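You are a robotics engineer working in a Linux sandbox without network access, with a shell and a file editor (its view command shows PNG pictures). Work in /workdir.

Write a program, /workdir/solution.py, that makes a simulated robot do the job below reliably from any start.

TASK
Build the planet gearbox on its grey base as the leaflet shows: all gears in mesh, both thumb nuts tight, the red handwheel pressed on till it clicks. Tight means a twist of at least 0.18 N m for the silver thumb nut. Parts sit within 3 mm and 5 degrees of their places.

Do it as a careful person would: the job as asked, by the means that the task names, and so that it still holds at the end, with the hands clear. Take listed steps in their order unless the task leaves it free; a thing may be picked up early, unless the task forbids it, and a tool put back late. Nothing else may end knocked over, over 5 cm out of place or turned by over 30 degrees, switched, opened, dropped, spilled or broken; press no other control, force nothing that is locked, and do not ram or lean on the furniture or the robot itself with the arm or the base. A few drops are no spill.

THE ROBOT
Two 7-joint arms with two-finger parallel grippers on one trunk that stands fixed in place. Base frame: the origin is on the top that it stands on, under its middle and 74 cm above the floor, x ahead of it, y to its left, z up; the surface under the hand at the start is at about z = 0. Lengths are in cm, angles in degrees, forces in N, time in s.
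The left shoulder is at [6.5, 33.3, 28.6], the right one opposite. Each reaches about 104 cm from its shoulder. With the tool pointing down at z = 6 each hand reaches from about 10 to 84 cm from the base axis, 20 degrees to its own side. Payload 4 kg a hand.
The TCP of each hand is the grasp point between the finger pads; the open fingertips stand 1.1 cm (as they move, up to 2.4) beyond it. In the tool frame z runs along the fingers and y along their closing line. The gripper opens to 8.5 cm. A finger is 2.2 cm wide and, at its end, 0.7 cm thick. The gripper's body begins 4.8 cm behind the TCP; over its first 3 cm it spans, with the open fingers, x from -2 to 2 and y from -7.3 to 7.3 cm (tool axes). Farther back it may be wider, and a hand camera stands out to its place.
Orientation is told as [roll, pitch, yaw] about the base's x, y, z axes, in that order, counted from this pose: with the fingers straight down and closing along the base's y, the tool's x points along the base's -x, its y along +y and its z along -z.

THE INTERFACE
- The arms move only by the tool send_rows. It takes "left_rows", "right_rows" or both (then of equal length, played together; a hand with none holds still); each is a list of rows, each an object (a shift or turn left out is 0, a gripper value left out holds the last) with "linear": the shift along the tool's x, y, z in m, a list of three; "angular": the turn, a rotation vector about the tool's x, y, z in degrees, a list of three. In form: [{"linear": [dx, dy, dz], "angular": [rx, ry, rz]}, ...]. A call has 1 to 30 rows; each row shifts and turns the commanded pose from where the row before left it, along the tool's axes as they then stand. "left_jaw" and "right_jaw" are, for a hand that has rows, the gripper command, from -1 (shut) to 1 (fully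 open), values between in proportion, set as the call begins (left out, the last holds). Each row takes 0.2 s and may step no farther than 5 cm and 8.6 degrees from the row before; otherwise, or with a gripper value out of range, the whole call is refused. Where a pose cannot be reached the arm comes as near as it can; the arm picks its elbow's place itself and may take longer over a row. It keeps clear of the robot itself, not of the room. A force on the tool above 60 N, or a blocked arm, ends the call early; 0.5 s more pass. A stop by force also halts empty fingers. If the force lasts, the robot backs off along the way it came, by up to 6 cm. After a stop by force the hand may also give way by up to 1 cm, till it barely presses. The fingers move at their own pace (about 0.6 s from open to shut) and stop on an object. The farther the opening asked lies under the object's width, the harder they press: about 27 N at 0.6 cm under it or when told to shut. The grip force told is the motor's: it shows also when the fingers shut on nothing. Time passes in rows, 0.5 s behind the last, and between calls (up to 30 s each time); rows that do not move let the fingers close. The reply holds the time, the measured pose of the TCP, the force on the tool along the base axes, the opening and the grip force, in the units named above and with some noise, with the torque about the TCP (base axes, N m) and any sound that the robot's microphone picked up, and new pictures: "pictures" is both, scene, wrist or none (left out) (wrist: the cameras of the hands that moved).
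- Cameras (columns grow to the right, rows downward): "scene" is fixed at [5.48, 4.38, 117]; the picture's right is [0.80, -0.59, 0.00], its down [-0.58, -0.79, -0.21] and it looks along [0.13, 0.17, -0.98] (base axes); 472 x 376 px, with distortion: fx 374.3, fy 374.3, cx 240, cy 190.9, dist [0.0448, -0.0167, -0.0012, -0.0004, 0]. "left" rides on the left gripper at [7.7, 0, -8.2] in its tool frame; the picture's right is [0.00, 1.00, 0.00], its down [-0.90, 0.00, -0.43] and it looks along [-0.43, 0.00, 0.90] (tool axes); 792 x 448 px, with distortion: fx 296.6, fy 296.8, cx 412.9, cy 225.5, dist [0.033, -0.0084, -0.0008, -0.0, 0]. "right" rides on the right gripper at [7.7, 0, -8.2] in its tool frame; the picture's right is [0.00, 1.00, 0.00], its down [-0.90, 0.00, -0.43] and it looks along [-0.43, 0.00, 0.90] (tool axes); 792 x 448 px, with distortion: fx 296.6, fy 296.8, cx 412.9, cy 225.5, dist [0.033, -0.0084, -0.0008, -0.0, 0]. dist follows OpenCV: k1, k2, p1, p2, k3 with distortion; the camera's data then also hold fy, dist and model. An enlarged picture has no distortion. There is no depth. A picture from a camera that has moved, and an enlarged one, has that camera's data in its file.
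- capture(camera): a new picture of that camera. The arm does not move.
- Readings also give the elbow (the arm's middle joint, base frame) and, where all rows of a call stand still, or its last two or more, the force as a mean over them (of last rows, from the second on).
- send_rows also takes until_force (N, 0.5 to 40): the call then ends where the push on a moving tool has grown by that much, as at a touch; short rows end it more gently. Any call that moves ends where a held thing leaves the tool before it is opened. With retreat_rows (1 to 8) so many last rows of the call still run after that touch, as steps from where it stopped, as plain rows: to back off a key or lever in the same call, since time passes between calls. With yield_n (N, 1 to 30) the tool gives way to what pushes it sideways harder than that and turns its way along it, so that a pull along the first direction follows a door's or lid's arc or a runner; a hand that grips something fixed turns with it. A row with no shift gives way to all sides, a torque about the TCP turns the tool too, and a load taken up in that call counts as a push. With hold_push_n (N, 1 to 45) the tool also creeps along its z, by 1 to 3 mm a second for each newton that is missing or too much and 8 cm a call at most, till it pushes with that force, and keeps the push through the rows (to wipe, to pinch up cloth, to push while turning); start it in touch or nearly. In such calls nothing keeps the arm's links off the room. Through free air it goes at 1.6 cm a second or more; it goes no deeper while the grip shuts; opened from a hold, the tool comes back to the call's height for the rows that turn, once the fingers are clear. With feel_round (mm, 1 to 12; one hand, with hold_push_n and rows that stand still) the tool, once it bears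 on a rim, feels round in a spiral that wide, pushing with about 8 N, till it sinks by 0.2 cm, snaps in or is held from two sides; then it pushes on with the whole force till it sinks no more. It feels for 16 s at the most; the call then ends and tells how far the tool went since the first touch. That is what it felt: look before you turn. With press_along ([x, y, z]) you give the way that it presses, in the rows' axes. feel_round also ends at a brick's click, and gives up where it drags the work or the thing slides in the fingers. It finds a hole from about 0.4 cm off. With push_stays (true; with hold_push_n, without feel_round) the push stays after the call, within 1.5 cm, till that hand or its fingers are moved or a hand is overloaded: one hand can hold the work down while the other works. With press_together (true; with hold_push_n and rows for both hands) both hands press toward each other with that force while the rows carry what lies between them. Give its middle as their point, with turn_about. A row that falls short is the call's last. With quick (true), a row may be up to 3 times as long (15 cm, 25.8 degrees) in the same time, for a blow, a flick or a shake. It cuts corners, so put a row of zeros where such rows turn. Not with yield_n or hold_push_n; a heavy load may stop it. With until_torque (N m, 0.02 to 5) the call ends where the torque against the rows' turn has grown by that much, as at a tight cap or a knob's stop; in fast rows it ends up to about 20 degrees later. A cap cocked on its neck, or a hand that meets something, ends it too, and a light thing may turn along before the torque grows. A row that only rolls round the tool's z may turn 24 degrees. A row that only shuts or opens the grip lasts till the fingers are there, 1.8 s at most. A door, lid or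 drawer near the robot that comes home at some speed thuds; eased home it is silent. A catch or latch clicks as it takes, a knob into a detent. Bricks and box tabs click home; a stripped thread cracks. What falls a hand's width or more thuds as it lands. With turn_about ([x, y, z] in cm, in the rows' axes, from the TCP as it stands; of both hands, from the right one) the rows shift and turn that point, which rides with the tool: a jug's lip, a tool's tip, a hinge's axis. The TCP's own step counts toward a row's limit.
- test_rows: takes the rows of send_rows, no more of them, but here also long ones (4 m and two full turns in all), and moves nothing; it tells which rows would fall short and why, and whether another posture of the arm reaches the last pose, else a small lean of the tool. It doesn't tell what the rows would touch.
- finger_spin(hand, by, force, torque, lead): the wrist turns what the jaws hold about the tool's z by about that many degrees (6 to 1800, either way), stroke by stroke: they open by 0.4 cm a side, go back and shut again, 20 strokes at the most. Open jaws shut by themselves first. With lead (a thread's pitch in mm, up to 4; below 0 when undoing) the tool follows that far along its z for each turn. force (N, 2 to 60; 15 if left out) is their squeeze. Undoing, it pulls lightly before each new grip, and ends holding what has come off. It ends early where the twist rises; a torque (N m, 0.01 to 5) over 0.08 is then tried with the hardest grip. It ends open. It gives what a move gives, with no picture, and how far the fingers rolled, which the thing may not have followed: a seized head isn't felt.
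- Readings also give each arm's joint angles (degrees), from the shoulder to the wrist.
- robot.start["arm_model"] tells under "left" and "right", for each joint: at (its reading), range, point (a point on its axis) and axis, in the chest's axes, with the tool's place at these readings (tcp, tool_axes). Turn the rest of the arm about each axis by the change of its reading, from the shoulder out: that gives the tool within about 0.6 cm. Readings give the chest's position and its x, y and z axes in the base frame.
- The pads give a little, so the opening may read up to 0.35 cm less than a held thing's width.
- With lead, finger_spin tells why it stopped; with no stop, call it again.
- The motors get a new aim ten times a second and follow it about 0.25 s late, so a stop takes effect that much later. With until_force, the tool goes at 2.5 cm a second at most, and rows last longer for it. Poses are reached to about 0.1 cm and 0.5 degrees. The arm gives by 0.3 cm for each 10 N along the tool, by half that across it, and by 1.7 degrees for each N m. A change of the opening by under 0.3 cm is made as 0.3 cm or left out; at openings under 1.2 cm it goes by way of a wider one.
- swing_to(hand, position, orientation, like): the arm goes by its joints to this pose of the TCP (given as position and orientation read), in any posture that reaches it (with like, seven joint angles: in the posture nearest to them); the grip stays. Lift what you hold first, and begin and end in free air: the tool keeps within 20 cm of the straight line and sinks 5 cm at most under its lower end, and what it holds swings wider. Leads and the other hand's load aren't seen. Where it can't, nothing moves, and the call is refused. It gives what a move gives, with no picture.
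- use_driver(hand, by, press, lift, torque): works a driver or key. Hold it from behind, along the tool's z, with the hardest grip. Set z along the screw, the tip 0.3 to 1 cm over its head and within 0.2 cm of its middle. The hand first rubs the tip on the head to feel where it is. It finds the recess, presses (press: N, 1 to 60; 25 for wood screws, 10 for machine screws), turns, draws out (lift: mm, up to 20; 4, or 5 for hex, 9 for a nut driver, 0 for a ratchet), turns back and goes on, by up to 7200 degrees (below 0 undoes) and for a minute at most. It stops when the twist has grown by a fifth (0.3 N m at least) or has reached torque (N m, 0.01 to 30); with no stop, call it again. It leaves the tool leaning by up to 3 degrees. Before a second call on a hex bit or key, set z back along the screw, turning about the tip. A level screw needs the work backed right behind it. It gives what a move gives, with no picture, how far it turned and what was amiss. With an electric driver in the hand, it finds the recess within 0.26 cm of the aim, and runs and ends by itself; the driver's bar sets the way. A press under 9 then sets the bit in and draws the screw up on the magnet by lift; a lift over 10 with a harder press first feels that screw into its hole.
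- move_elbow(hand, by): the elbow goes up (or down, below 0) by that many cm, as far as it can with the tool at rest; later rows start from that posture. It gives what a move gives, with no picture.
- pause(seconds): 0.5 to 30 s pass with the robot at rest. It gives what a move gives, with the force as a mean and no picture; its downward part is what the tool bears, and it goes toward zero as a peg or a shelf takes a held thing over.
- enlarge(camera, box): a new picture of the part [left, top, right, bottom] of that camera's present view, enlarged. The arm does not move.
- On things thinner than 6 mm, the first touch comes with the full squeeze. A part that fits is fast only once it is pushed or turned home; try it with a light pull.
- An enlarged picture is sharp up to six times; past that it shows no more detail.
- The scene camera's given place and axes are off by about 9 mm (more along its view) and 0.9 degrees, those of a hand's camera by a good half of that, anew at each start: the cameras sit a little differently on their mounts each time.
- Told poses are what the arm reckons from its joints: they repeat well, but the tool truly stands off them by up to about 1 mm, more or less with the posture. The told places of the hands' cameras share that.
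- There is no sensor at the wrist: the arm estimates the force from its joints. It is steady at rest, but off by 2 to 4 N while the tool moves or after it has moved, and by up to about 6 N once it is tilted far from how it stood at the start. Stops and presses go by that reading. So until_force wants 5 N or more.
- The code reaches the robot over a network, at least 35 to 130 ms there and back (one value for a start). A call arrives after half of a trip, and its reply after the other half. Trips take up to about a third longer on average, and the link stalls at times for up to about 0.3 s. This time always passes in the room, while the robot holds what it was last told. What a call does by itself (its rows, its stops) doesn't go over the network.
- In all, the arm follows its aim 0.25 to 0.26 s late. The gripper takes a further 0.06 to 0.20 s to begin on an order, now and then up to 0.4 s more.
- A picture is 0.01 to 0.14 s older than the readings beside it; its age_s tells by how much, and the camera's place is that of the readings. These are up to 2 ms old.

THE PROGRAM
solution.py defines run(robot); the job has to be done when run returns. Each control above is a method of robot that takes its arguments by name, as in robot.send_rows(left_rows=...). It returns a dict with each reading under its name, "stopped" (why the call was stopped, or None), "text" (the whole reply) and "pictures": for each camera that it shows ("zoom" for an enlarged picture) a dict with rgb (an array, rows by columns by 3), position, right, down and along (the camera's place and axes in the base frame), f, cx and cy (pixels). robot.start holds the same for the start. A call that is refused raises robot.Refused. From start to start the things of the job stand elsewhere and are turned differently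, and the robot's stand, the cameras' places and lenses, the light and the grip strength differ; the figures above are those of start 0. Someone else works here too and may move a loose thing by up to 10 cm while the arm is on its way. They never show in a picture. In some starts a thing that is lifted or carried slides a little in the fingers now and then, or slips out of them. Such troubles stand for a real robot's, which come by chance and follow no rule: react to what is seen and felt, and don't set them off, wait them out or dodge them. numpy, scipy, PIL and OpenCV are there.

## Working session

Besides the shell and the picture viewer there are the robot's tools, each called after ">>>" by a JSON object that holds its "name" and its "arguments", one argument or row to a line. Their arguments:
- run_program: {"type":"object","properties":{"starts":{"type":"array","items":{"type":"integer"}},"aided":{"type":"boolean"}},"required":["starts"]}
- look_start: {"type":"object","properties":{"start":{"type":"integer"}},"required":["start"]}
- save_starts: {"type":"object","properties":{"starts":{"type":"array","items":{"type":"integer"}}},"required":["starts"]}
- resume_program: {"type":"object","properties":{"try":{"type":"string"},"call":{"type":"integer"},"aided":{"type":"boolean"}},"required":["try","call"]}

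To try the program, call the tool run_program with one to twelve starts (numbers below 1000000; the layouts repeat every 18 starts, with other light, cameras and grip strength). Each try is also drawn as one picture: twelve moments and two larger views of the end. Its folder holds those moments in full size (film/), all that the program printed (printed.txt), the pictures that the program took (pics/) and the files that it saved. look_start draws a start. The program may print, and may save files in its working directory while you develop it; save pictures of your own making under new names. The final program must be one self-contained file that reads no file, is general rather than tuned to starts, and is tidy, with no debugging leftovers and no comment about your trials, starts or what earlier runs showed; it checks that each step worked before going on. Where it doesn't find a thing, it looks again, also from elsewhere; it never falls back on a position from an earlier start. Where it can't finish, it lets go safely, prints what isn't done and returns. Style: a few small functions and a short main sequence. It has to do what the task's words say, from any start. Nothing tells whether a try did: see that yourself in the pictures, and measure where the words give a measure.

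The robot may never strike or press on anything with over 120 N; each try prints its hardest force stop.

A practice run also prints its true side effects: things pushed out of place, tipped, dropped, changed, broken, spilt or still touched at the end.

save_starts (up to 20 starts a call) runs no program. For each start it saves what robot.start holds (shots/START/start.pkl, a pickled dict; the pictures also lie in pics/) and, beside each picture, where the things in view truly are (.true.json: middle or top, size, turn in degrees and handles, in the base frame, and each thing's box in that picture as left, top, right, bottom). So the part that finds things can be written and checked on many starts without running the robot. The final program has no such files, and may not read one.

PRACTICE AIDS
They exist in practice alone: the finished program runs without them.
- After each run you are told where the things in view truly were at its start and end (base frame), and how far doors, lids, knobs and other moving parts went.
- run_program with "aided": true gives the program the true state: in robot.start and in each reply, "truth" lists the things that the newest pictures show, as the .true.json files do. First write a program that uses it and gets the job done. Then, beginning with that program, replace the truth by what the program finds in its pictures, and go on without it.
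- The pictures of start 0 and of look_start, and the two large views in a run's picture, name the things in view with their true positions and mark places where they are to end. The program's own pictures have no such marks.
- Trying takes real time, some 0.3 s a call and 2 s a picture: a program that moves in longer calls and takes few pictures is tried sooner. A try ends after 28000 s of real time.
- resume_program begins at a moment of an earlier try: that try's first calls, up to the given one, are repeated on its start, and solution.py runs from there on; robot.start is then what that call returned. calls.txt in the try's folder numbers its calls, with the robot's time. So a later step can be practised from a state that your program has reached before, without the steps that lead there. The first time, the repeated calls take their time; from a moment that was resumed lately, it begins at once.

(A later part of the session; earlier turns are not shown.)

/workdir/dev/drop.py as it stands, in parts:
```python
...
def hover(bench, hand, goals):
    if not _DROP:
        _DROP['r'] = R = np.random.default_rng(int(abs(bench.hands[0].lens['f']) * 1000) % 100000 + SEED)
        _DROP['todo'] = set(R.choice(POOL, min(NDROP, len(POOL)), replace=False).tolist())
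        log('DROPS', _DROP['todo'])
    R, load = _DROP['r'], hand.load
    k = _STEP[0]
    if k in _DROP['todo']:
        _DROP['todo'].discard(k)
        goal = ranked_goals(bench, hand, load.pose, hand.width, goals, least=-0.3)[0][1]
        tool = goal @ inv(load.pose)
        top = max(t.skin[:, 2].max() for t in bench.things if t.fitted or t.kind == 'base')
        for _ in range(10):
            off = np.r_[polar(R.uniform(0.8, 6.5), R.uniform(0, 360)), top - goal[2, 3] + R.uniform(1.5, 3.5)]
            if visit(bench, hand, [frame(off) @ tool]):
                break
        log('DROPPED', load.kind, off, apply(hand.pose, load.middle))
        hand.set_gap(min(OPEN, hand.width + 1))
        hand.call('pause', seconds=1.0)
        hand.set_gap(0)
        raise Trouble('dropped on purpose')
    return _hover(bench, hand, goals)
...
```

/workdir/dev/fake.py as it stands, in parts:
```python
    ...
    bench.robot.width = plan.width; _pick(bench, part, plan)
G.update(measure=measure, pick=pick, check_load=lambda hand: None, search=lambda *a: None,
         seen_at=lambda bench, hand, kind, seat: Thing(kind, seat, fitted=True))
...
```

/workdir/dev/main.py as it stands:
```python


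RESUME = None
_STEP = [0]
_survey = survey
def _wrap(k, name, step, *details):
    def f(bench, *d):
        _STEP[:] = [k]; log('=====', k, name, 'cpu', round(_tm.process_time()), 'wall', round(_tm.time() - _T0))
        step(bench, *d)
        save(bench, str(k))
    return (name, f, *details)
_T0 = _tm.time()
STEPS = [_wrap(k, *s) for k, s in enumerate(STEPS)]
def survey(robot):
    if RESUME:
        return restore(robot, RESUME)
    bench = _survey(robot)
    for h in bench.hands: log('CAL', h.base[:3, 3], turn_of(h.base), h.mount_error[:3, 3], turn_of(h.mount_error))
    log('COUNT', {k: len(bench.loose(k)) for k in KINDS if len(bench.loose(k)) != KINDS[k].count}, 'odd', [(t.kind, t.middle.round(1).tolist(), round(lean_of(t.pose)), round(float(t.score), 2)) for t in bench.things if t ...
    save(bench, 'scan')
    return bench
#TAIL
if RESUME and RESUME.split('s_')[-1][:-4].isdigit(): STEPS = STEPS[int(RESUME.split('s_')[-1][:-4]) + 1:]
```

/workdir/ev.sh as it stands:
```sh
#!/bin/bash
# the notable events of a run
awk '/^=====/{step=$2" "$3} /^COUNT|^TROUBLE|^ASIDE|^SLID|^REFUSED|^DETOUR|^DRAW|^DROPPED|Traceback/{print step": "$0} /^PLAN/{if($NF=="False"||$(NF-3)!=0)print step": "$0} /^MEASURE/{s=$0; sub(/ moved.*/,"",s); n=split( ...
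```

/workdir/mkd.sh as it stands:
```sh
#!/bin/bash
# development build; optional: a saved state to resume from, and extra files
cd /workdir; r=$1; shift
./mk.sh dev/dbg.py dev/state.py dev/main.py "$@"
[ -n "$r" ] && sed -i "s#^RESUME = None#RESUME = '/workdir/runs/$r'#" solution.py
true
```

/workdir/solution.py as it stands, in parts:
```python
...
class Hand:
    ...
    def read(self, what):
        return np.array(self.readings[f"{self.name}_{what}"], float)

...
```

View /tmp/a.png

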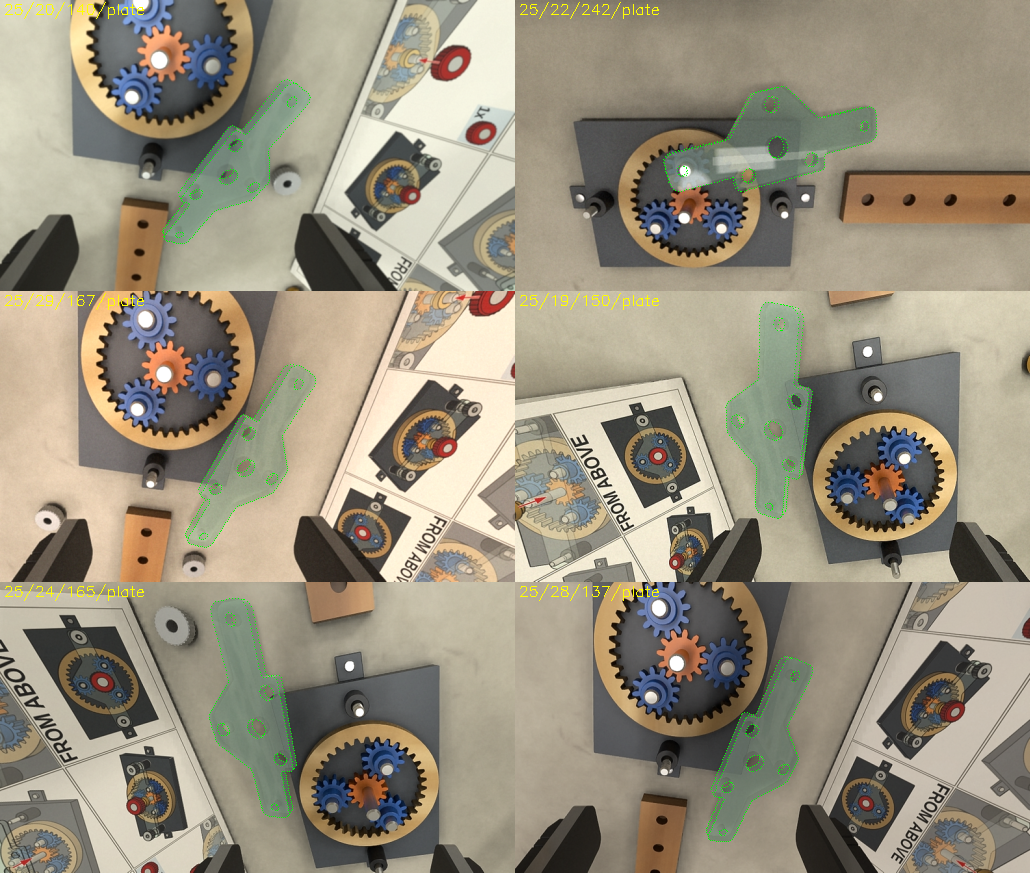

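```bash
cd /workdir; export OMP_NUM_THREADS=1 OPENBLAS_NUM_THREADS=1; sed -i "s/int(abs(bench.hands\[0\].lens\['f'\]) \* 1000) % 100000 + SEED/int(abs(bench.base[:2, 3]).sum() * 1e4) + SEED/; s/^SEED, NDROP, POOL = .*/SEED, NDROP, POOL = 1, 5, [2, 3, 4, 5, 6, 7, 7, 8, 9, 10, 11, 12, 14, 16]/" dev/drop.py; tail -22 dev/drop.py | head -5; timeout 500 python3 /tmp/fuzz.py 0:24:2 2>&1 | tail -14 | cut -c1-160; ./mkd.sh "" dev/drop.py; python3 -c "import ast;ast.parse(open('solution.py').read())"
```

```text
    if not _DROP:
        _DROP['r'] = R = np.random.default_rng(int(abs(bench.base[:2, 3]).sum() * 1e4) + SEED)
        _DROP['todo'] = set(R.choice(POOL, min(NDROP, len(POOL)), replace=False).tolist())
        log('DROPS', _DROP['todo'])
    R, load = _DROP['r'], hand.load
ok 0 0 nut 90 [30.  6.] holder 0.4 nuL15 >90 nuR30 >0 nuL0 15 s
Traceback (most recent call last):
  File "/tmp/fuzz.py", line 37, in <module>
    try: install(b,kind,*place); ok='ok'
         ~~~~~~~^^^^^^^^^^^^^^^
  File "sol", line 1395, in install
  File "sol", line 1213, in fetch
  File "sol", line 955, in look_over
  File "sol", line 546, in look
  File "sol", line 462, in call
AttributeError: 'Fake' object has no attribute 'pause'
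1619 solution.py
```

```bash
cd /workdir; export OMP_NUM_THREADS=1 OPENBLAS_NUM_THREADS=1; cat /tmp/fuzz.py; sed -i 's/search=lambda \*a: None,/search=lambda *a: None, look_over=lambda *a: None,/' dev/fake.py; (timeout 3000 python3 /tmp/fuzz.py 0:80:1 > /tmp/fz.txt 2>&1 &)
```

```text
import sys; sys.path.insert(0,'/workdir/dev')
from fake import *
EV=[]
def lg(*a):
    if a[0]=='PLAN': EV.append(f'{a[1][:2]}{a[2][0].upper()}{a[4]}')
    if a[0]=='ASIDE': EV.append(f'>{a[3]}')
    if a[0]=='TROUBLE': EV.append('!'+str(a[1])[:26])
    if a[0]=='DRAW': EV.append('DRAW' if a[4]<np.inf else 'nodraw')
G['log']=lg
_draw=G['draw_out']
def draw2(bench,part):
    n=len(bench.robot.trace); _draw(bench,part)
    if len(bench.robot.trace)>n:
        tr=bench.robot.trace; d=(tr[-2][1]-tr[-3][1])[:3,3]*(1,1,0); bench.note(Thing(part.kind,frame(d)@part.pose))
G['draw_out']=draw2
LEANS=dict(axle=[90],sun=[35,108],planet=[180,90,135,0],spacer=[90,0],bush=[180,65,90,0],nut=[180,90,0],wheel=[180,42,0],ring=[0],plate=[0])
RUNS=['023_start0','023_start5','023_start7','023_start8','023_start14','023_start1','022_start12','021_start3']
def scene(seed):
    R=np.random.default_rng(seed); run=RUNS[seed%len(RUNS)]
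    k=int(R.choice([0,2,3,4,6,7,8,9,10,11,12,14,16])); _,step,kind,*place=STEPS[k]
    b=saved(f'{run}/s_{k-1 if k else "scan"}.pkl')
    for t in b.things: t.score=1
    parts=b.loose(kind); part=parts[R.integers(len(parts))]
    b.things=[t for t in b.things if t not in parts]
    lean=R.choice(LEANS[kind])
    for _ in range(500):
        at=b.base[:3,3]+(part.middle-b.base[:3,3])*R.random()**.5+R.normal(0,6,3); at[2]=0
        p=Thing(kind,frame(at)@grounded(part.solid,spin(R.random()*360)@pitch(lean)@spin(R.random()*360)))
        if b.within(p.skin,1).all() and room_round(p.skin,b.things).min()>0.3 and not any(t.solid.holds(apply(inv(t.pose),p.middle),t.solid.filled) for t in b.things): break
    b.things.append(p); b.last_seen=p.middle
    near=min((round(room_round(p.skin,[t]).min(),1),t.kind) for t in b.things if t is not p)
    return b,kind,place,f'{seed} {run[9:]} {kind} {lean} {p.middle[:2].round()} {near[1]} {near[0]}'
if __name__=='__main__':
  for seed in (range(*map(int,sys.argv[1].split(':'))) if ':' in sys.argv[1] else map(int,sys.argv[1].split(','))):
    b,kind,place,txt=scene(seed); EV.clear(); t=time.time()
    G['ATTEMPTS']=8
    try: install(b,kind,*place); ok='ok'
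    except Trouble as e: ok='FAIL'
    print(ok,txt,' '.join(EV)[:110],round(time.time()-t),'s',flush=True)
```

>>> {"name": "run_program", "arguments": {
  "starts": [30,31,32,33,34,35,36,37]
}}

```text
start 30: the program ran to its end; ended at 3364 s after 1472 calls; force stops 0; side effects: none; picture: runs/026_start30/film.png
truly, at the start (base frame, cm): steel axle middle [27.4, -20.9, 2.3], turned -133.0 degrees; blue planet gear middle [47.2, 35.9, 1.2], turned 114.0 degrees; steel axle middle [16.2, -20.3, 2.3], turned -26.0 degrees; blue planet gear middle [57.7, 24.2, 1.2], turned -136.0 degrees; steel axle middle [22.6, -14.2, 2.3], turned 81.0 degrees; blue planet gear middle [46.6, 12.7, 1.2], turned 12.0 degrees; orange sun gear middle [39.2, -27.6, 2.9], turned 96.0 degrees; plywood ring gear middle [21.0, 14.3, 0.7], turned 143.0 degrees; clear bridge plate middle [44.1, -33.0, 0.5], turned -90.0 degrees; black spacer middle [45.4, -5.8, 1.3], turned -142.0 degrees; black spacer middle [21.9, -49.4, 1.3], turned -69.0 degrees; brass collar bush middle [26.4, -43.3, 0.9], turned -10.0 degrees; silver thumb nut middle [55.8, -38.8, 0.9], turned -59.0 degrees; silver thumb nut middle [27.0, -24.9, 0.9], turned 84.0 degrees; red handwheel middle [28.8, -55.5, 1.2], turned 31.0 degrees; gearbox leaflet middle [62.4, -9.1, 13.3], turned -92.0 degrees
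truly, at the end (base frame, cm): steel axle middle [32.5, -4.4, 2.7], turned -119.0 degrees; blue planet gear middle [32.5, -10.6, 2.8], turned -43.0 degrees; steel axle middle [32.5, -10.6, 2.7], turned -26.0 degrees; blue planet gear middle [32.5, -4.4, 2.8], turned -160.0 degrees; steel axle middle [37.9, -7.5, 2.7], turned 102.0 degrees; blue planet gear middle [37.9, -7.5, 2.8], turned 50.0 degrees; orange sun gear middle [34.3, -7.5, 3.9], turned 86.0 degrees; plywood ring gear middle [34.1, -7.5, 2.3], turned 162.0 degrees; clear bridge plate middle [35.2, -7.5, 4.5], turned -90.0 degrees; black spacer middle [34.3, -16.3, 2.8], turned 164.0 degrees; black spacer middle [34.4, 1.3, 2.8], turned -53.0 degrees; brass collar bush middle [34.3, -7.5, 5.0], turned 73.0 degrees; silver thumb nut middle [34.3, 1.3, 5.8], turned 0.0 degrees; silver thumb nut middle [34.3, -16.3, 5.8], turned 46.0 degrees; red handwheel middle [34.3, -7.5, 7.3], turned 122.0 degrees
The gearbox is built.

start 31: the program ran to its end; ended at 2697 s after 1201 calls; force stops 0; side effects: none; picture: runs/026_start31/film.png
truly, at the start (base frame, cm): steel axle middle [26.3, -4.6, 2.3], turned -130.0 degrees; steel axle middle [19.8, 7.4, 2.3], turned 150.0 degrees; blue planet gear middle [18.4, 27.8, 1.2], turned 137.0 degrees; blue planet gear middle [46.2, 23.0, 1.2], turned 158.0 degrees; orange sun gear middle [57.4, -27.0, 3.3], turned 148.0 degrees; plywood ring gear middle [39.6, 36.4, 0.7], turned -71.0 degrees; clear bridge plate middle [44.1, -13.0, 0.5], turned -90.0 degrees; black spacer middle [13.4, 4.9, 1.3], turned 115.0 degrees; black spacer middle [46.8, 0.7, 1.3], turned -156.0 degrees; brass collar bush middle [14.7, -18.3, 0.9], turned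 142.0 degrees; silver thumb nut middle [21.6, 12.1, 0.9], turned -78.0 degrees; silver thumb nut middle [29.5, -32.2, 0.9], turned 10.0 degrees; red handwheel middle [13.7, -9.8, 1.2], turned -36.0 degrees; gearbox leaflet middle [61.3, 19.6, 13.3], turned -87.0 degrees; axle holder middle [34.3, -13.0, 0.8], turned -90.0 degrees
truly, at the end (base frame, cm): steel axle middle [32.5, 15.6, 2.7], turned -130.0 degrees; blue planet gear middle [32.5, 9.4, 2.8], turned 179.0 degrees; steel axle middle [37.9, 12.5, 2.7], turned 135.0 degrees; blue planet gear middle [32.5, 15.7, 2.8], turned -61.0 degrees; steel axle middle [32.5, 9.4, 2.7], turned 41.0 degrees; blue planet gear middle [37.9, 12.5, 2.8], turned -121.0 degrees; orange sun gear middle [34.3, 12.5, 3.9], turned 103.0 degrees; plywood ring gear middle [34.3, 12.5, 2.3], turned -46.0 degrees; clear bridge plate middle [35.3, 12.5, 4.5], turned -90.0 degrees; black spacer middle [34.3, 21.3, 2.8], turned 165.0 degrees; black spacer middle [34.3, 3.8, 2.8], turned -46.0 degrees; brass collar bush middle [34.3, 12.5, 5.0], turned -176.0 degrees; silver thumb nut middle [34.3, 3.7, 5.8], turned -144.0 degrees; silver thumb nut middle [34.3, 21.3, 5.8], turned -117.0 degrees; red handwheel middle [34.3, 12.5, 7.3], turned 8.0 degrees
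The gearbox is built.

start 32: the program ran to its end; ended at 4399 s after 1803 calls; force stops 0; side effects: none; picture: runs/026_start32/film.png
truly, at the start (base frame, cm): steel axle middle [9.9, -13.5, 2.3], turned -74.0 degrees; blue planet gear middle [52.0, 40.5, 1.2], turned -74.0 degrees; steel axle middle [26.3, -40.0, 2.3], turned 52.0 degrees; blue planet gear middle [22.9, 46.8, 1.2], turned 108.0 degrees; steel axle middle [26.1, -0.8, 2.3], turned -14.0 degrees; blue planet gear middle [30.8, 22.9, 1.2], turned 27.0 degrees; orange sun gear middle [43.0, -32.8, 1.9], turned 0.0 degrees; plywood ring gear middle [12.6, 15.1, 0.7], turned -47.0 degrees; clear bridge plate middle [46.3, -25.7, 0.5], turned -83.0 degrees; black spacer middle [18.4, -7.2, 1.3], turned 1.0 degrees; brass collar bush middle [41.7, -10.0, 0.9], turned -125.0 degrees; silver thumb nut middle [24.8, -30.2, 0.9], turned -81.0 degrees; silver thumb nut middle [18.9, 1.4, 0.9], turned 162.0 degrees; red handwheel middle [37.2, -49.3, 1.2], turned 149.0 degrees; gearbox leaflet middle [58.3, 10.5, 13.3], turned -95.0 degrees; axle holder middle [34.3, -23.0, 0.8], turned -90.0 degrees
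truly, at the end (base frame, cm): steel axle middle [32.5, 5.6, 2.7], turned -44.0 degrees; blue planet gear middle [32.5, -0.6, 2.8], turned -164.0 degrees; steel axle middle [32.5, -0.6, 2.7], turned -84.0 degrees; blue planet gear middle [32.5, 5.6, 2.8], turned 15.0 degrees; steel axle middle [37.9, 2.5, 2.7], turned -30.0 degrees; blue planet gear middle [37.9, 2.5, 2.8], turned -44.0 degrees; orange sun gear middle [34.3, 2.5, 3.9], turned -91.0 degrees; plywood ring gear middle [34.3, 2.5, 2.3], turned -90.0 degrees; clear bridge plate middle [35.2, 2.5, 4.5], turned -90.0 degrees; black spacer middle [34.3, 11.3, 2.8], turned 159.0 degrees; black spacer middle [34.3, -6.3, 2.8], turned -129.0 degrees; brass collar bush middle [34.3, 2.5, 5.0], turned -110.0 degrees; silver thumb nut middle [34.3, 11.3, 5.8], turned -75.0 degrees; silver thumb nut middle [34.3, -6.3, 5.8], turned 155.0 degrees; red handwheel middle [34.3, 2.5, 7.3], turned 124.0 degrees
The gearbox is built.

start 33: the program ran to its end; ended at 2778 s after 1166 calls; force stops 0; side effects: none; picture: runs/026_start33/film.png
truly, at the start (base frame, cm): steel axle middle [26.9, 23.6, 2.3], turned 9.0 degrees; blue planet gear middle [26.5, 41.0, 1.2], turned 3.0 degrees; steel axle middle [34.8, -26.7, 2.3], turned 96.0 degrees; blue planet gear middle [39.6, 34.2, 1.2], turned -31.0 degrees; blue planet gear middle [47.2, 22.6, 1.2], turned 22.0 degrees; orange sun gear middle [42.0, -2.3, 3.3], turned 97.0 degrees; plywood ring gear middle [41.1, 58.7, 0.7], turned 85.0 degrees; clear bridge plate middle [44.1, -16.6, 0.5], turned -95.0 degrees; black spacer middle [52.8, -10.6, 1.3], turned 39.0 degrees; black spacer middle [25.8, -2.5, 1.3], turned -111.0 degrees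; brass collar bush middle [23.9, -8.4, 0.9], turned 92.0 degrees; silver thumb nut middle [25.9, -34.2, 0.9], turned -45.0 degrees; silver thumb nut middle [53.0, -19.3, 0.9], turned -56.0 degrees; red handwheel middle [37.3, -33.5, 1.2], turned -91.0 degrees; axle holder middle [34.3, -13.0, 0.8], turned -90.0 degrees; gearbox leaflet middle [62.3, 16.8, 13.3], turned -92.0 degrees
truly, at the end (base frame, cm): steel axle middle [37.9, 12.5, 2.7], turned -67.0 degrees; blue planet gear middle [32.5, 15.6, 2.8], turned -74.0 degrees; steel axle middle [32.5, 15.6, 2.7], turned 142.0 degrees; blue planet gear middle [32.5, 9.4, 2.8], turned -103.0 degrees; blue planet gear middle [37.9, 12.5, 2.8], turned 136.0 degrees; orange sun gear middle [34.3, 12.5, 3.9], turned 120.0 degrees; plywood ring gear middle [34.4, 12.5, 2.3], turned -30.0 degrees; clear bridge plate middle [35.3, 12.4, 4.5], turned -90.0 degrees; black spacer middle [34.3, 3.8, 2.8], turned 69.0 degrees; black spacer middle [34.3, 21.2, 2.8], turned 161.0 degrees; brass collar bush middle [34.3, 12.5, 5.0], turned 158.0 degrees; silver thumb nut middle [34.3, 21.3, 5.8], turned -25.0 degrees; silver thumb nut middle [34.3, 3.7, 5.8], turned -83.0 degrees; red handwheel middle [34.3, 12.5, 7.3], turned -31.0 degrees
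The gearbox is built.

start 34: the program ran to its end; ended at 2823 s after 1240 calls; force stops 0; side effects: none; picture: runs/026_start34/film.png
truly, at the start (base frame, cm): steel axle middle [5.7, -25.1, 2.3], turned 135.0 degrees; blue planet gear middle [37.8, 21.7, 1.2], turned -116.0 degrees; steel axle middle [4.7, -16.2, 2.3], turned 131.0 degrees; blue planet gear middle [44.3, 42.0, 1.2], turned 16.0 degrees; steel axle middle [42.7, -28.2, 2.3], turned -176.0 degrees; blue planet gear middle [37.3, 29.7, 1.2], turned 67.0 degrees; orange sun gear middle [37.9, -17.0, 3.3], turned -35.0 degrees; plywood ring gear middle [23.6, 23.8, 0.7], turned -56.0 degrees; clear bridge plate middle [46.8, -35.5, 0.5], turned 0.0 degrees; black spacer middle [41.7, 7.7, 1.3], turned 11.0 degrees; black spacer middle [15.0, -1.0, 1.3], turned 69.0 degrees; brass collar bush middle [18.0, -33.1, 0.9], turned 21.0 degrees; silver thumb nut middle [24.1, -52.5, 0.9], turned 125.0 degrees; silver thumb nut middle [15.9, -5.9, 0.9], turned -173.0 degrees; red handwheel middle [28.9, -44.0, 1.2], turned -131.0 degrees; gearbox leaflet middle [57.0, 6.7, 13.3], turned -93.0 degrees
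truly, at the end (base frame, cm): steel axle middle [27.5, -0.6, 2.7], turned -86.0 degrees; blue planet gear middle [32.9, 2.5, 2.8], turned -106.0 degrees; steel axle middle [27.5, 5.6, 2.7], turned 83.0 degrees; blue planet gear middle [27.5, -0.6, 2.8], turned -135.0 degrees; steel axle middle [32.9, 2.5, 2.7], turned -129.0 degrees; blue planet gear middle [27.5, 5.6, 2.8], turned 15.0 degrees; orange sun gear middle [29.3, 2.5, 3.9], turned -60.0 degrees; plywood ring gear middle [29.3, 2.5, 2.3], turned 30.0 degrees; clear bridge plate middle [30.1, 2.6, 4.5], turned -90.0 degrees; black spacer middle [29.4, -6.3, 2.8], turned 41.0 degrees; brass collar bush middle [29.3, 2.5, 5.0], turned -24.0 degrees; silver thumb nut middle [29.3, 11.3, 5.8], turned -118.0 degrees; silver thumb nut middle [29.3, -6.3, 5.8], turned 164.0 degrees; red handwheel middle [29.3, 2.5, 7.3], turned -56.0 degrees
The gearbox is built.

start 35: the program ran to its end; ended at 2856 s after 1261 calls; force stops 0; side effects: none; picture: runs/026_start35/film.png
truly, at the start (base frame, cm): steel axle middle [44.8, -33.5, 2.3], turned -87.0 degrees; blue planet gear middle [39.9, 39.2, 1.2], turned 58.0 degrees; steel axle middle [34.7, -29.4, 2.3], turned 165.0 degrees; blue planet gear middle [-0.1, 17.6, 1.2], turned 103.0 degrees; steel axle middle [38.8, -10.7, 2.3], turned 75.0 degrees; blue planet gear middle [29.8, 42.9, 1.2], turned -87.0 degrees; orange sun gear middle [38.2, -36.0, 3.3], turned -75.0 degrees; plywood ring gear middle [32.4, 25.8, 0.7], turned 6.0 degrees; clear bridge plate middle [50.5, -24.8, 0.5], turned 177.0 degrees; black spacer middle [20.6, -15.8, 1.3], turned -56.0 degrees; silver thumb nut middle [43.4, -16.5, 0.9], turned 154.0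 degrees; silver thumb nut middle [30.2, -43.0, 0.9], turned 12.0 degrees; red handwheel middle [41.8, -43.8, 1.2], turned 94.0 degrees; gearbox leaflet middle [52.6, 10.2, 13.3], turned -93.0 degrees; black heel post middle [28.7, -66.5, 2.6], turned -90.0 degrees; dowel pin middle [23.9, -66.5, 2.3], turned -90.0 degrees
truly, at the end (base frame, cm): steel axle middle [27.5, -0.6, 2.7], turned -42.0 degrees; blue planet gear middle [27.5, 5.6, 2.8], turned -16.0 degrees; steel axle middle [27.5, 5.6, 2.7], turned 134.0 degrees; blue planet gear middle [32.9, 2.5, 2.8], turned 103.0 degrees; steel axle middle [32.9, 2.5, 2.7], turned 60.0 degrees; blue planet gear middle [27.5, -0.6, 2.8], turned -47.0 degrees; orange sun gear middle [29.3, 2.5, 3.9], turned 0.0 degrees; plywood ring gear middle [29.3, 2.5, 2.3], turned -11.0 degrees; clear bridge plate middle [30.2, 2.5, 4.5], turned -90.0 degrees; black spacer middle [29.4, -6.3, 2.8], turned -69.0 degrees; black spacer middle [29.4, 11.3, 2.8], turned 131.0 degrees; brass collar bush middle [29.3, 2.5, 5.0], turned 45.0 degrees; silver thumb nut middle [29.3, -6.3, 5.8], turned -67.0 degrees; silver thumb nut middle [29.3, 11.3, 5.8], turned 175.0 degrees; red handwheel middle [29.3, 2.5, 7.3], turned -101.0 degrees
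The gearbox is built.

start 36: the program ran to its end; ended at 2499 s after 1031 calls; force stops 0; side effects: none; picture: runs/026_start36/film.png
truly, at the start (base frame, cm): steel axle middle [50.5, -24.2, 2.3], turned -122.0 degrees; blue planet gear middle [13.4, 47.6, 1.2], turned 89.0 degrees; steel axle middle [16.9, -3.7, 2.3], turned 143.0 degrees; blue planet gear middle [14.6, 63.3, 1.2], turned 115.0 degrees; steel axle middle [37.7, 2.1, 2.3], turned -12.0 degrees; blue planet gear middle [47.5, 57.0, 1.2], turned -158.0 degrees; orange sun gear middle [48.6, 14.8, 1.8], turned 64.0 degrees; plywood ring gear middle [30.7, 47.0, 0.7], turned -118.0 degrees; clear bridge plate middle [44.5, -4.4, 0.5], turned -91.0 degrees; black spacer middle [23.7, 0.3, 1.3], turned -69.0 degrees; black spacer middle [28.0, 8.6, 1.3], turned -17.0 degrees; brass collar bush middle [11.7, -10.6, 0.9], turned 116.0 degrees; silver thumb nut middle [18.7, -11.6, 0.9], turned -174.0 degrees; silver thumb nut middle [22.1, 9.5, 0.9], turned 99.0 degrees; red handwheel middle [34.4, -21.8, 1.2], turned -24.0 degrees; axle holder middle [34.3, -3.0, 0.8], turned -90.0 degrees
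truly, at the end (base frame, cm): steel axle middle [32.5, 19.4, 2.7], turned 85.0 degrees; blue planet gear middle [13.4, 47.6, 1.2], turned 89.0 degrees; steel axle middle [32.5, 25.6, 2.7], turned 143.0 degrees; blue planet gear middle [14.6, 63.3, 1.2], turned 115.0 degrees; steel axle middle [37.9, 22.5, 2.7], turned 3.0 degrees; blue planet gear middle [47.5, 57.0, 1.2], turned -158.0 degrees; orange sun gear middle [54.2, -21.4, 1.5], turned -85.0 degrees; plywood ring gear middle [30.7, 47.0, 0.7], turned -118.0 degrees; clear bridge plate middle [44.5, -4.4, 0.5], turned -91.0 degrees; black spacer middle [23.7, 0.3, 1.3], turned -69.0 degrees; black spacer middle [28.0, 8.6, 1.3], turned -17.0 degrees; brass collar bush middle [11.7, -10.6, 0.9], turned 116.0 degrees; silver thumb nut middle [18.7, -11.6, 0.9], turned -174.0 degrees; silver thumb nut middle [22.1, 9.5, 0.9], turned 99.0 degrees; red handwheel middle [34.4, -21.8, 1.2], turned -24.0 degrees
Stopped: a sun could not be fitted. Not done: sun gear, planet gear, planet gear, planet gear, ring gear, spacer, spacer, bridge plate, collar bush, thumb nut, tightening it, thumb nut, tightening it, handwheel.

start 37: the program ran to its end; ended at 1529 s after 696 calls; force stops 0; side effects: pg ring is still touched; picture: runs/026_start37/film.png
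truly, at the start (base frame, cm): steel axle middle [37.9, -28.8, 2.3], turned 49.0 degrees; steel axle middle [42.3, -17.3, 2.3], turned -113.0 degrees; steel axle middle [45.8, 10.2, 2.3], turned -43.0 degrees; blue planet gear middle [32.6, 51.2, 1.2], turned 13.0 degrees; orange sun gear middle [46.7, 1.7, 3.3], turned -12.0 degrees; plywood ring gear middle [37.7, 36.9, 0.7], turned 161.0 degrees; clear bridge plate middle [55.3, -13.0, 0.5], turned -148.0 degrees; black spacer middle [22.3, -20.7, 1.3], turned 170.0 degrees; black spacer middle [40.7, -5.6, 1.3], turned -117.0 degrees; brass collar bush middle [19.5, 3.9, 0.9], turned -29.0 degrees; silver thumb nut middle [16.7, -13.7, 0.9], turned -127.0 degrees; red handwheel middle [47.9, -26.2, 1.2], turned -21.0 degrees; gearbox leaflet middle [61.6, 20.8, 13.3], turned -92.0 degrees; axle holder middle [34.3, -13.0, 0.8], turned -90.0 degrees; black heel post middle [33.7, -56.5, 2.6], turned -90.0 degrees
truly, at the end (base frame, cm): steel axle middle [32.5, 9.4, 2.7], turned -146.0 degrees; blue planet gear middle [32.5, 9.3, 2.8], turned -15.0 degrees; steel axle middle [32.5, 15.6, 2.7], turned -79.0 degrees; blue planet gear middle [37.9, 12.5, 2.8], turned 134.0 degrees; steel axle middle [37.9, 12.5, 2.7], turned -14.0 degrees; blue planet gear middle [32.5, 15.6, 2.8], turned 46.0 degrees; orange sun gear middle [34.3, 12.5, 3.9], turned 0.0 degrees; plywood ring gear middle [26.4, 56.6, 46.9], turned -64.0 degrees; clear bridge plate middle [55.3, -13.0, 0.5], turned -148.0 degrees; black spacer middle [22.3, -20.7, 1.3], turned 170.0 degrees; black spacer middle [40.7, -5.6, 1.3], turned -117.0 degrees; silver thumb nut middle [16.7, -13.7, 0.9], turned -127.0 degrees; red handwheel middle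 [47.9, -26.2, 1.2], turned -21.0 degrees
Stopped: a ring could not be fitted. Not done: ring gear, spacer, spacer, bridge plate, collar bush, thumb nut, tightening it, thumb nut, tightening it, handwheel.
```

```bash
cd /workdir; for r in 36 37; do echo "== $r"; ./ev.sh 026_start$r | grep -v DETOUR | head -70; done; cat /tmp/fz.txt | grep -v "^ok" | cut -c1-170; wc -l /tmp/fz.txt
```

```text
== 36
: MEASURE axle [52.58 26.7 2.1 ] 0.0 0.0 moved [ 0.77 -1.36 -0.19] 2
: COUNT {} odd [('sun', [48.6, 14.8, 1.7], 98, 1.0)]
2 axle: DROPPED axle [ 0.1 -4.86 8.02] [32.56 14.51 10.68]
2 axle: TROUBLE dropped on purpose
2 axle: MEASURE axle [31.4 14.68 2.35] 0.0 0.0 moved [ 1.35 -0.7 0.07] 2
2 axle: TROUBLE a axle is not where it was
2 axle: MEASURE axle [28.79 12.75 2.46] 0.0 0.0 moved [-1.38 -2.15 -1.29] 2
2 axle: TROUBLE a axle is not where it was
2 axle: MEASURE axle [29.05 15.98 2.09] 0.0 0.0 moved [-1.07 0.5 -0.06] 2
2 axle: TROUBLE a axle is not where it was
2 axle: MEASURE axle [31.5 14.84 2.29] 0.0 0.0 moved [ 1.43 -0.68 -0.03] 2
2 axle: TROUBLE a axle is not where it was
2 axle: MEASURE axle [33.38 14.19 3.43] 56.0 0.24 moved [ 3.29 -1.31 1.16] 2
2 axle: TROUBLE a axle is not where it was
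2 axle: MEASURE axle [29.76 15.54 2.2 ] 0.0 0.0 moved [-0.29 0.05 -0.06] 2
2 axle: TROUBLE a axle is not where it was
2 axle: PLAN axle right [47.78 57.61 71.47 28.35 68.35 47.81] 30 2.8 148 False
2 axle: ASIDE axle [54.29 -9.48 4.56] 180 [ -5.38 64.74 85.86 61.87 70.99 -150.07]
2 axle: TROUBLE the right hand was stopped on its way
2 axle: PLAN axle left [-20.1 49.41 92.89 -9.44 67.27 -11.42] 30 2.8 153 False
2 axle: ASIDE axle [ 62.29 -17.49 -0.05] 0 [ -64.27 78.61 46.45 67.3 68.99 -119.28]
2 axle: MEASURE axle [ 62.26 -17.38 2.33] 0.0 0.79 moved [-0.03 0.11 0.08] 2
3 sun: MEASURE sun [48.7 14.84 2. ] 90.0 0.53 moved [0.06 0.02 0.31] 2
3 sun: TROUBLE a sun is not where it was
3 sun: MEASURE sun [48.45 14.76 1.72] 103.3 0.74 moved [-0.01 -0.01 0.33] 2
3 sun: MEASURE sun [48.47 14.79 2.05] 90.0 0.58 moved [0.02 0.03 0.32] 2
3 sun: TROUBLE a sun is not where it was
3 sun: MEASURE sun [48.65 14.79 2. ] 90.0 0.62 moved [-0.07 -0.11 -0.03] 2
3 sun: MEASURE sun [48.73 14.9 2.05] 90.0 0.57 moved [0.07 0.11 0.04] 2
3 sun: TROUBLE a sun is not where it was
3 sun: MEASURE sun [48.7 14.88 2.01] 90.0 0.57 moved [0.11 0.1 0.01] 2
3 sun: MEASURE sun [48.71 14.89 2.01] 90.0 0.62 moved [ 0.06 0.02 -0.04] 2
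3 sun: MEASURE sun [48.72 14.9 2.04] 90.0 0.58 moved [0.01 0.01 0.03] 2
3 sun: TROUBLE a sun is not where it was
3 sun: MEASURE sun [48.71 14.82 2. ] 90.0 0.65 moved [-0.02 -0.03 -0.01] 2
3 sun: MEASURE sun [48.69 14.81 2.01] 90.0 0.59 moved [-0.02 -0.01 0.02] 2
3 sun: TROUBLE a sun is not where it was
3 sun: MEASURE sun [48.8 14.92 2. ] 90.0 0.54 moved [0.26 0.11 0.2 ] 2
3 sun: TROUBLE a sun is not where it was
3 sun: MEASURE sun [48.76 14.93 2.03] 90.0 0.59 moved [0.21 0.11 0.23] 2
3 sun: TROUBLE a sun is not where it was
3 sun: MEASURE sun [48.77 14.82 2. ] 90.0 0.6 moved [0.24 0.02 0.17] 2
3 sun: PLAN sun right [ 49.13 58.12 61.73 -4.07 56.55 -134.97] 5 2.8 49 False
3 sun: TROUBLE the fingers did not get the sun
3 sun: MEASURE sun [48.45 14.29 1.58] 108.9 0.79 moved [-0.03 -0. 0.11] 2
3 sun: PLAN sun right [ 46.34 63.58 50.97 2.36 68.63 -146.09] 4 1.9 50 False
3 sun: ASIDE sun [ 57.23 -22.56 2.49] 105 [14.26 43.56 98.03 -0.17 38.18 34.55]
3 sun: TROUBLE the right hand was stopped on its way
3 sun: PLAN sun right [ 47.77 52.68 78.95 0.63 33.52 -74.55] 15 2.8 56 False
3 sun: SLID change [ 0.22 -0. 0.07] [ 1.23 0.49 -0.34] 0.86
3 sun: ASIDE sun [ 57.23 -20.41 2.48] 105 [13.27 43.55 97.64 -0.16 39.45 -6.7 ]
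3 sun: MEASURE sun [ 54.4 -21.62 1.63] 109.0 0.59 moved [ 0.11 -0.13 -0.01] 2
3 sun: TROUBLE a sun is not where it was
3 sun: MEASURE sun [ 54.34 -21.56 1.47] 107.4 0.6 moved [ 0.16 -0.29 0.05] 2
3 sun: TROUBLE a sun is not where it was
3 sun: MEASURE sun [ 54.21 -21.35 1.59] 108.2 0.54 moved [-0.08 0.11 0.06] 2
3 sun: TROUBLE a sun is not where it was
== 37
: COUNT {} odd []
2 axle: DROPPED axle [-0.76 1.07 8.35] [31.79 10.4 11.04]
2 axle: TROUBLE dropped on purpose
2 axle: SEAT axle [0.11 0.09 0.08] [-0.01 -0.02 -0. ] 0.13
2 axle: SEAT axle [ 0.07 -0.03 -0.09] [0.03 0.03 0. ] 0.24
2 axle: SEAT axle [ 0.12 0.08 -0.05] [-0. 0.02 0. ] 0.17
2 axle: PLAN axle left [-62.72 40.24 119.08 40.45 43.17 27.28] 30 2.8 135 False
2 axle: ASIDE axle [ 22.32 -31.53 4.6 ] 180 [-49.78 70.14 69.47 -69.51 67.99 135.53]
5 planet: DROPPED planet [ 2.37 -1.19 7.47] [34.89 14.48 10.23]
5 planet: TROUBLE dropped on purpose
6 planet: PLAN planet left [ 46.42 32.54 128.91 0.18 30.55 0.27] 12 3.7 45 True
6 planet: DROPPED planet [-2.41 -0.7 7.2 ] [30.15 8.71 9.98]
6 planet: TROUBLE dropped on purpose
6 planet: PLAN planet left [-43.54 29.5 127.07 -0. 23.99 -45.02] 1 3.7 42 True
7 ring: DROPPED ring [-1.69 5.61 8.71] [32.73 18.06 11. ]
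7 ring: TROUBLE dropped on purpose
7 ring: PLAN ring left [-33.18 27.84 133.18 -7.8 24.24 28.41] 6 3.3 39 False
7 ring: SLID change [-0.69 0.07 0.06] [-0.39 0.98 -6.04] 0.84
7 ring: ASIDE ring [26.42 56.47 -0.05] 0 [ 38.76 36.95 120.81 -1.6 33.44 0.25]
7 ring: TROUBLE the left hand has no free way
7 ring: ASIDE ring [42.41 48.45 -0.05] 0 [ 30.94 35.52 122.62 -0.95 21.62 -28.18]
7 ring: TROUBLE the left hand has no free way
7 ring: ASIDE ring [42.42 56.45 -0.05] 0 [32.41 45.29 96.03 -0.04 39.1 92.43]
7 ring: TROUBLE the left hand has no free way
7 ring: ASIDE ring [58.42 56.43 -0.05] 0 [ 27.93 47.79 89.8 -0.34 42.06 -51.82]
7 ring: TROUBLE the left hand has no free way
7 ring: ASIDE ring [34.41 48.46 -0.05] 0 [ 25.55 36.87 118.58 0.17 24.97 105.39]
7 ring: TROUBLE the left hand has no free way
7 ring: ASIDE ring [58.42 56.43 -0.05] 0 [ 21.09 47.32 90.95 0.36 41.38 -119.19]
7 ring: TROUBLE the left hand has no free way
7 ring: ASIDE ring [34.42 56.46 -0.05] 0 [ 41.02 40.1 109.51 -0.21 30.79 81.2 ]
7 ring: TROUBLE the left hand has no free way
7 ring: ASIDE ring [42.41 48.45 -0.05] 0 [ 23.92 42.18 103.99 -0.15 34.25 84.05]
7 ring: TROUBLE the left hand has no free way
7 ring: ASIDE ring [42.41 48.45 -0.05] 0 [ 18.63 41.52 105.71 0.3 33.16 118.38]
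7 ring: TROUBLE the left hand has no free way
7 ring: ASIDE ring [50.42 56.44 -0.05] 0 [33.74 48.78 87.35 -0.54 44.07 34.13]
7 ring: TROUBLE the left hand has no free way
7 ring: ASIDE ring [42.41 48.45 -0.05] 0 [ 30.94 35.52 122.62 -0.95 21.62 -28.18]
7 ring: TROUBLE the left hand has no free way
7 ring: ASIDE ring [34.42 56.46 -0.05] 0 [ 32.89 38.79 113.12 0.54 28.43 132.42]
7 ring: TROUBLE the left hand has no free way
7 ring: ASIDE ring [58.42 56.43 -0.05] 0 [ 27.93 47.79 89.8 -0.34 42.06 -51.82]
7 ring: ASIDE ring [42.42 56.45 -0.05] 0 [32.41 45.29 96.03 -0.04 39.1 92.43]
7 ring: ASIDE ring [42.41 48.45 -0.05] 0 [ 21.21 42.1 104.2 0.07 34.12 101.15]
80 /tmp/fz.txt
```

View /workdir/runs/026_start37/film.png

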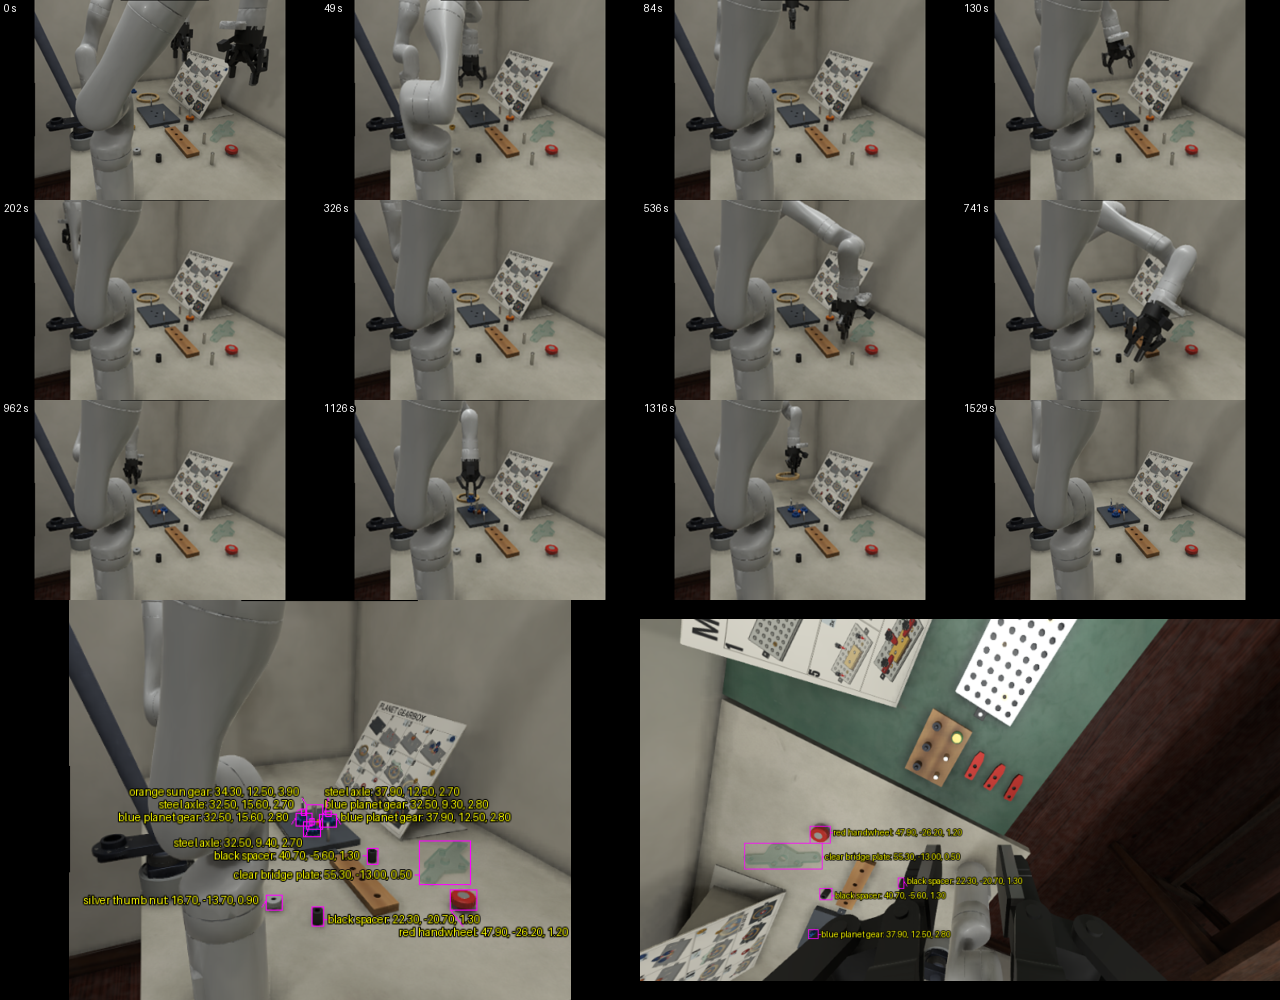

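```bash
cd /workdir; export OMP_NUM_THREADS=1 OPENBLAS_NUM_THREADS=1; n=$(grep -n "^ASIDE ring" runs/026_start37/log.txt | head -1 | cut -d: -f1); sed -n "$((n-8)),$((n+12))p" runs/026_start37/log.txt | sed 's/  */ /g' | cut -c1-170; awk '/^===== 3/{f=1} f' runs/026_start36/log.txt | grep -v "^    #\|DETOUR" | head -32 | sed 's/  */ /g' | cut -c1-120; grep -B6 "MEASURE sun \[ 54" runs/026_start36/log.txt | grep -v "^    #" | sed 's/  */ /g' | cut -c1-120 | head -20
```

```text
 #652 1384.2 l swing0 [27.99, 16.87, 8.69] [4.9, -3.2, 125.7] F [2.7, 0.4, -0.6] g 3.27 0.1 j [31, 22, -2, 131, -5, 32, 26] 
 #653 1386.4 l send_8 {'until_force': 10} [27.83, 16.74, 5.84] [4.7, -3.8, 125.3] F [1.34, 0.71, 0.05] g 3.27 0.0 j [32, 27, -2, 133, -5, 26, 26] 
 #654 1387.8 l send_4 {'until_force': 10} [27.73, 16.67, 5.3] [4.7, -3.8, 125.3] F [3.35, -0.1, -0.66] g 3.27 0.1 j [32, 28, -2, 133, -5, 24, 26] 
 #655 1389.5 l send_4 {'left_jaw': -1.0} [27.79, 16.48, 5.38] [4.7, -3.5, 125.3] F [1.85, -2.31, 0.46] g 1.73 43.5 j [32, 28, -2, 133, -5, 24, 26] 
 #656 1391.1 l send_5 [27.78, 16.69, 7.23] [4.8, -3.6, 125.4] F [1.58, 1.25, -2.04] g 1.67 43.8 j [31, 25, -2, 132, -5, 29, 26] 
 look v131 left check_load [32.89 19.71 4.68] 15.870832707519764
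LOAD ring [ 0.74 -6.12 2.57] change [-0.04 -0.01 -0.13] [ 1.12 1.09 -0.35] 0.33
SLID change [-0.69 0.07 0.06] [-0.39 0.98 -6.04] 0.84
ASIDE ring [26.42 56.47 -0.05] 0 [ 38.76 36.95 120.81 -1.6 33.44 0.25]
 #659 1399.4 l send_7 [27.78, 16.69, 14.02] [4.9, -3.6, 125.4] F [0.19, 0.2, -2.76] g 1.67 44.1 j [31, 14, -2, 127, -4, 44, 24] 
 #660 1401.3 l swing0 [33.94, 27.07, 13.98] [4.1, -6.1, 156.7] F [2.0, -0.8, -1.5] g 1.67 43.9 j [10, 17, 1, 124, -4, 47, 17] 
 #661 1403.1 l swing0 [35.06, 39.68, 13.96] [2.8, -9.0, -172.0] F [2.8, 0.3, -1.5] g 1.67 43.4 j [-14, 20, 1, 119, -2, 50, 9] 
 #662 1404.9 l swing0 [30.57, 52.19, 14.0] [0.5, -11.1, -140.2] F [2.5, -1.4, -1.5] g 1.67 43.9 j [-39, 22, 0, 115, -1, 54, -1] 
 #663 1406.7 l send_6 [30.62, 52.12, 9.35] [1.0, -11.2, -140.3] F [1.48, 0.67, -1.13] g 1.67 43.2 j [-39, 28, 0, 118, -1, 45, 0] 
 #664 1408.5 l send_6 [30.62, 52.17, 4.74] [0.6, -11.5, -139.7] F [1.68, 1.74, 0.25] g 1.67 43.7 j [-39, 34, 0, 120, -2, 37, 0] 
 look v132 left check_load [26.38 56.44 2.66] 15.870832707519764
LOAD ring [ 0.06 -6.03 2.78] change [-0.03 0. 0.02] [0. 0.08 0.22] 0.84
 #667 1415.5 l send_6 {'until_force': 8} [30.65, 52.17, 3.48] [0.4, -11.1, -140.7] F [0.88, 0.12, -0.28] g 1.67 43.3 j [-39, 36, 0, 121, -1, 35, 0] 
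 #668 1418.0 l send_11 {'until_force': 5} [30.67, 52.14, 2.74] [0.5, -11.1, -140.2] F [2.3, 0.8, 1.0] g 1.67 43.7 j [-39, 37, 0, 121, -1, 33, 0] stopped in row 10 (left h
 #669 1419.5 l send_4 {'left_jaw': -0.41} [30.67, 52.14, 2.73] [0.5, -11.1, -140.2] F [2.31, 0.55, 0.72] g 2.57 0.0 j [-39, 37, 0, 121, -1, 33, 0] 
 #670 1421.9 l send_9 [30.69, 52.11, 7.73] [0.5, -11.0, -140.2] F [0.87, 0.47, -2.31] g 2.57 0.1 j [-38, 30, 0, 119, -1, 42, 0] 
===== 3 sun gear cpu 429 wall 2237
 look v124 right look_at [48.64 14.82 1.69] 10.685050422736339
 look v125 right look_at [48.64 14.82 1.69] 10.685050422736339
 stance sun 0 0.28
 stance sun 90 0.53
 stance sun 37 0.28
MEASURE sun [48.7 14.84 2. ] 90.0 0.53 moved [0.06 0.02 0.31] 2
TROUBLE a sun is not where it was
 look v126 right look_over [48.64 14.82 0. ] 22
 look v127 right look_over [47.12 14.55 1.2 ] 12.606313028420425
 stance sun 0 0.44
 stance sun 90 0.65
 stance sun 105 0.75
SEEN sun [48.47 14.76 1.39] 105 0.75
 look v128 right look_at [48.47 14.76 1.39] 10.685050422736339
 look v129 right look_at [48.47 14.76 1.39] 10.685050422736339
 stance sun 0 0.29
 stance sun 90 0.61
 stance sun 103 0.74
MEASURE sun [48.45 14.76 1.72] 103.3 0.74 moved [-0.01 -0.01 0.33] 2
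 look v130 right look_at [48.45 14.76 1.72] 10.685050422736339
 look v131 right look_at [48.45 14.76 1.72] 10.685050422736339
 stance sun 0 0.29
 stance sun 90 0.58
 stance sun 57 0.34
MEASURE sun [48.47 14.79 2.05] 90.0 0.58 moved [0.02 0.03 0.32] 2
TROUBLE a sun is not where it was
 look v132 right look_over [48.45 14.76 0. ] 22
 look v133 right look_over [47.01 14.47 1.2 ] 12.606313028420425
 stance sun 0 0.37
 stance sun 90 0.72
 stance sun 89 0.0
 look v184 left look_at [ 54.28 -21.48 1.64] 10.685050422736339
 stance sun 0 0.3
 stance sun 90 0.45
 stance sun 109 0.59
MEASURE sun [ 54.4 -21.62 1.63] 109.0 0.59 moved [ 0.11 -0.13 -0.01] 2
--
 look v188 left look_at [ 54.18 -21.27 1.42] 10.685050422736339
 stance sun 0 0.3
 stance sun 90 0.47
 stance sun 107 0.6
MEASURE sun [ 54.34 -21.56 1.47] 107.4 0.6 moved [ 0.16 -0.29 0.05] 2
--
 look v192 left look_at [ 54.29 -21.46 1.53] 10.685050422736339
 stance sun 0 0.29
 stance sun 90 0.42
 stance sun 108 0.54
MEASURE sun [ 54.21 -21.35 1.59] 108.2 0.54 moved [-0.08 0.11 0.06] 2
```

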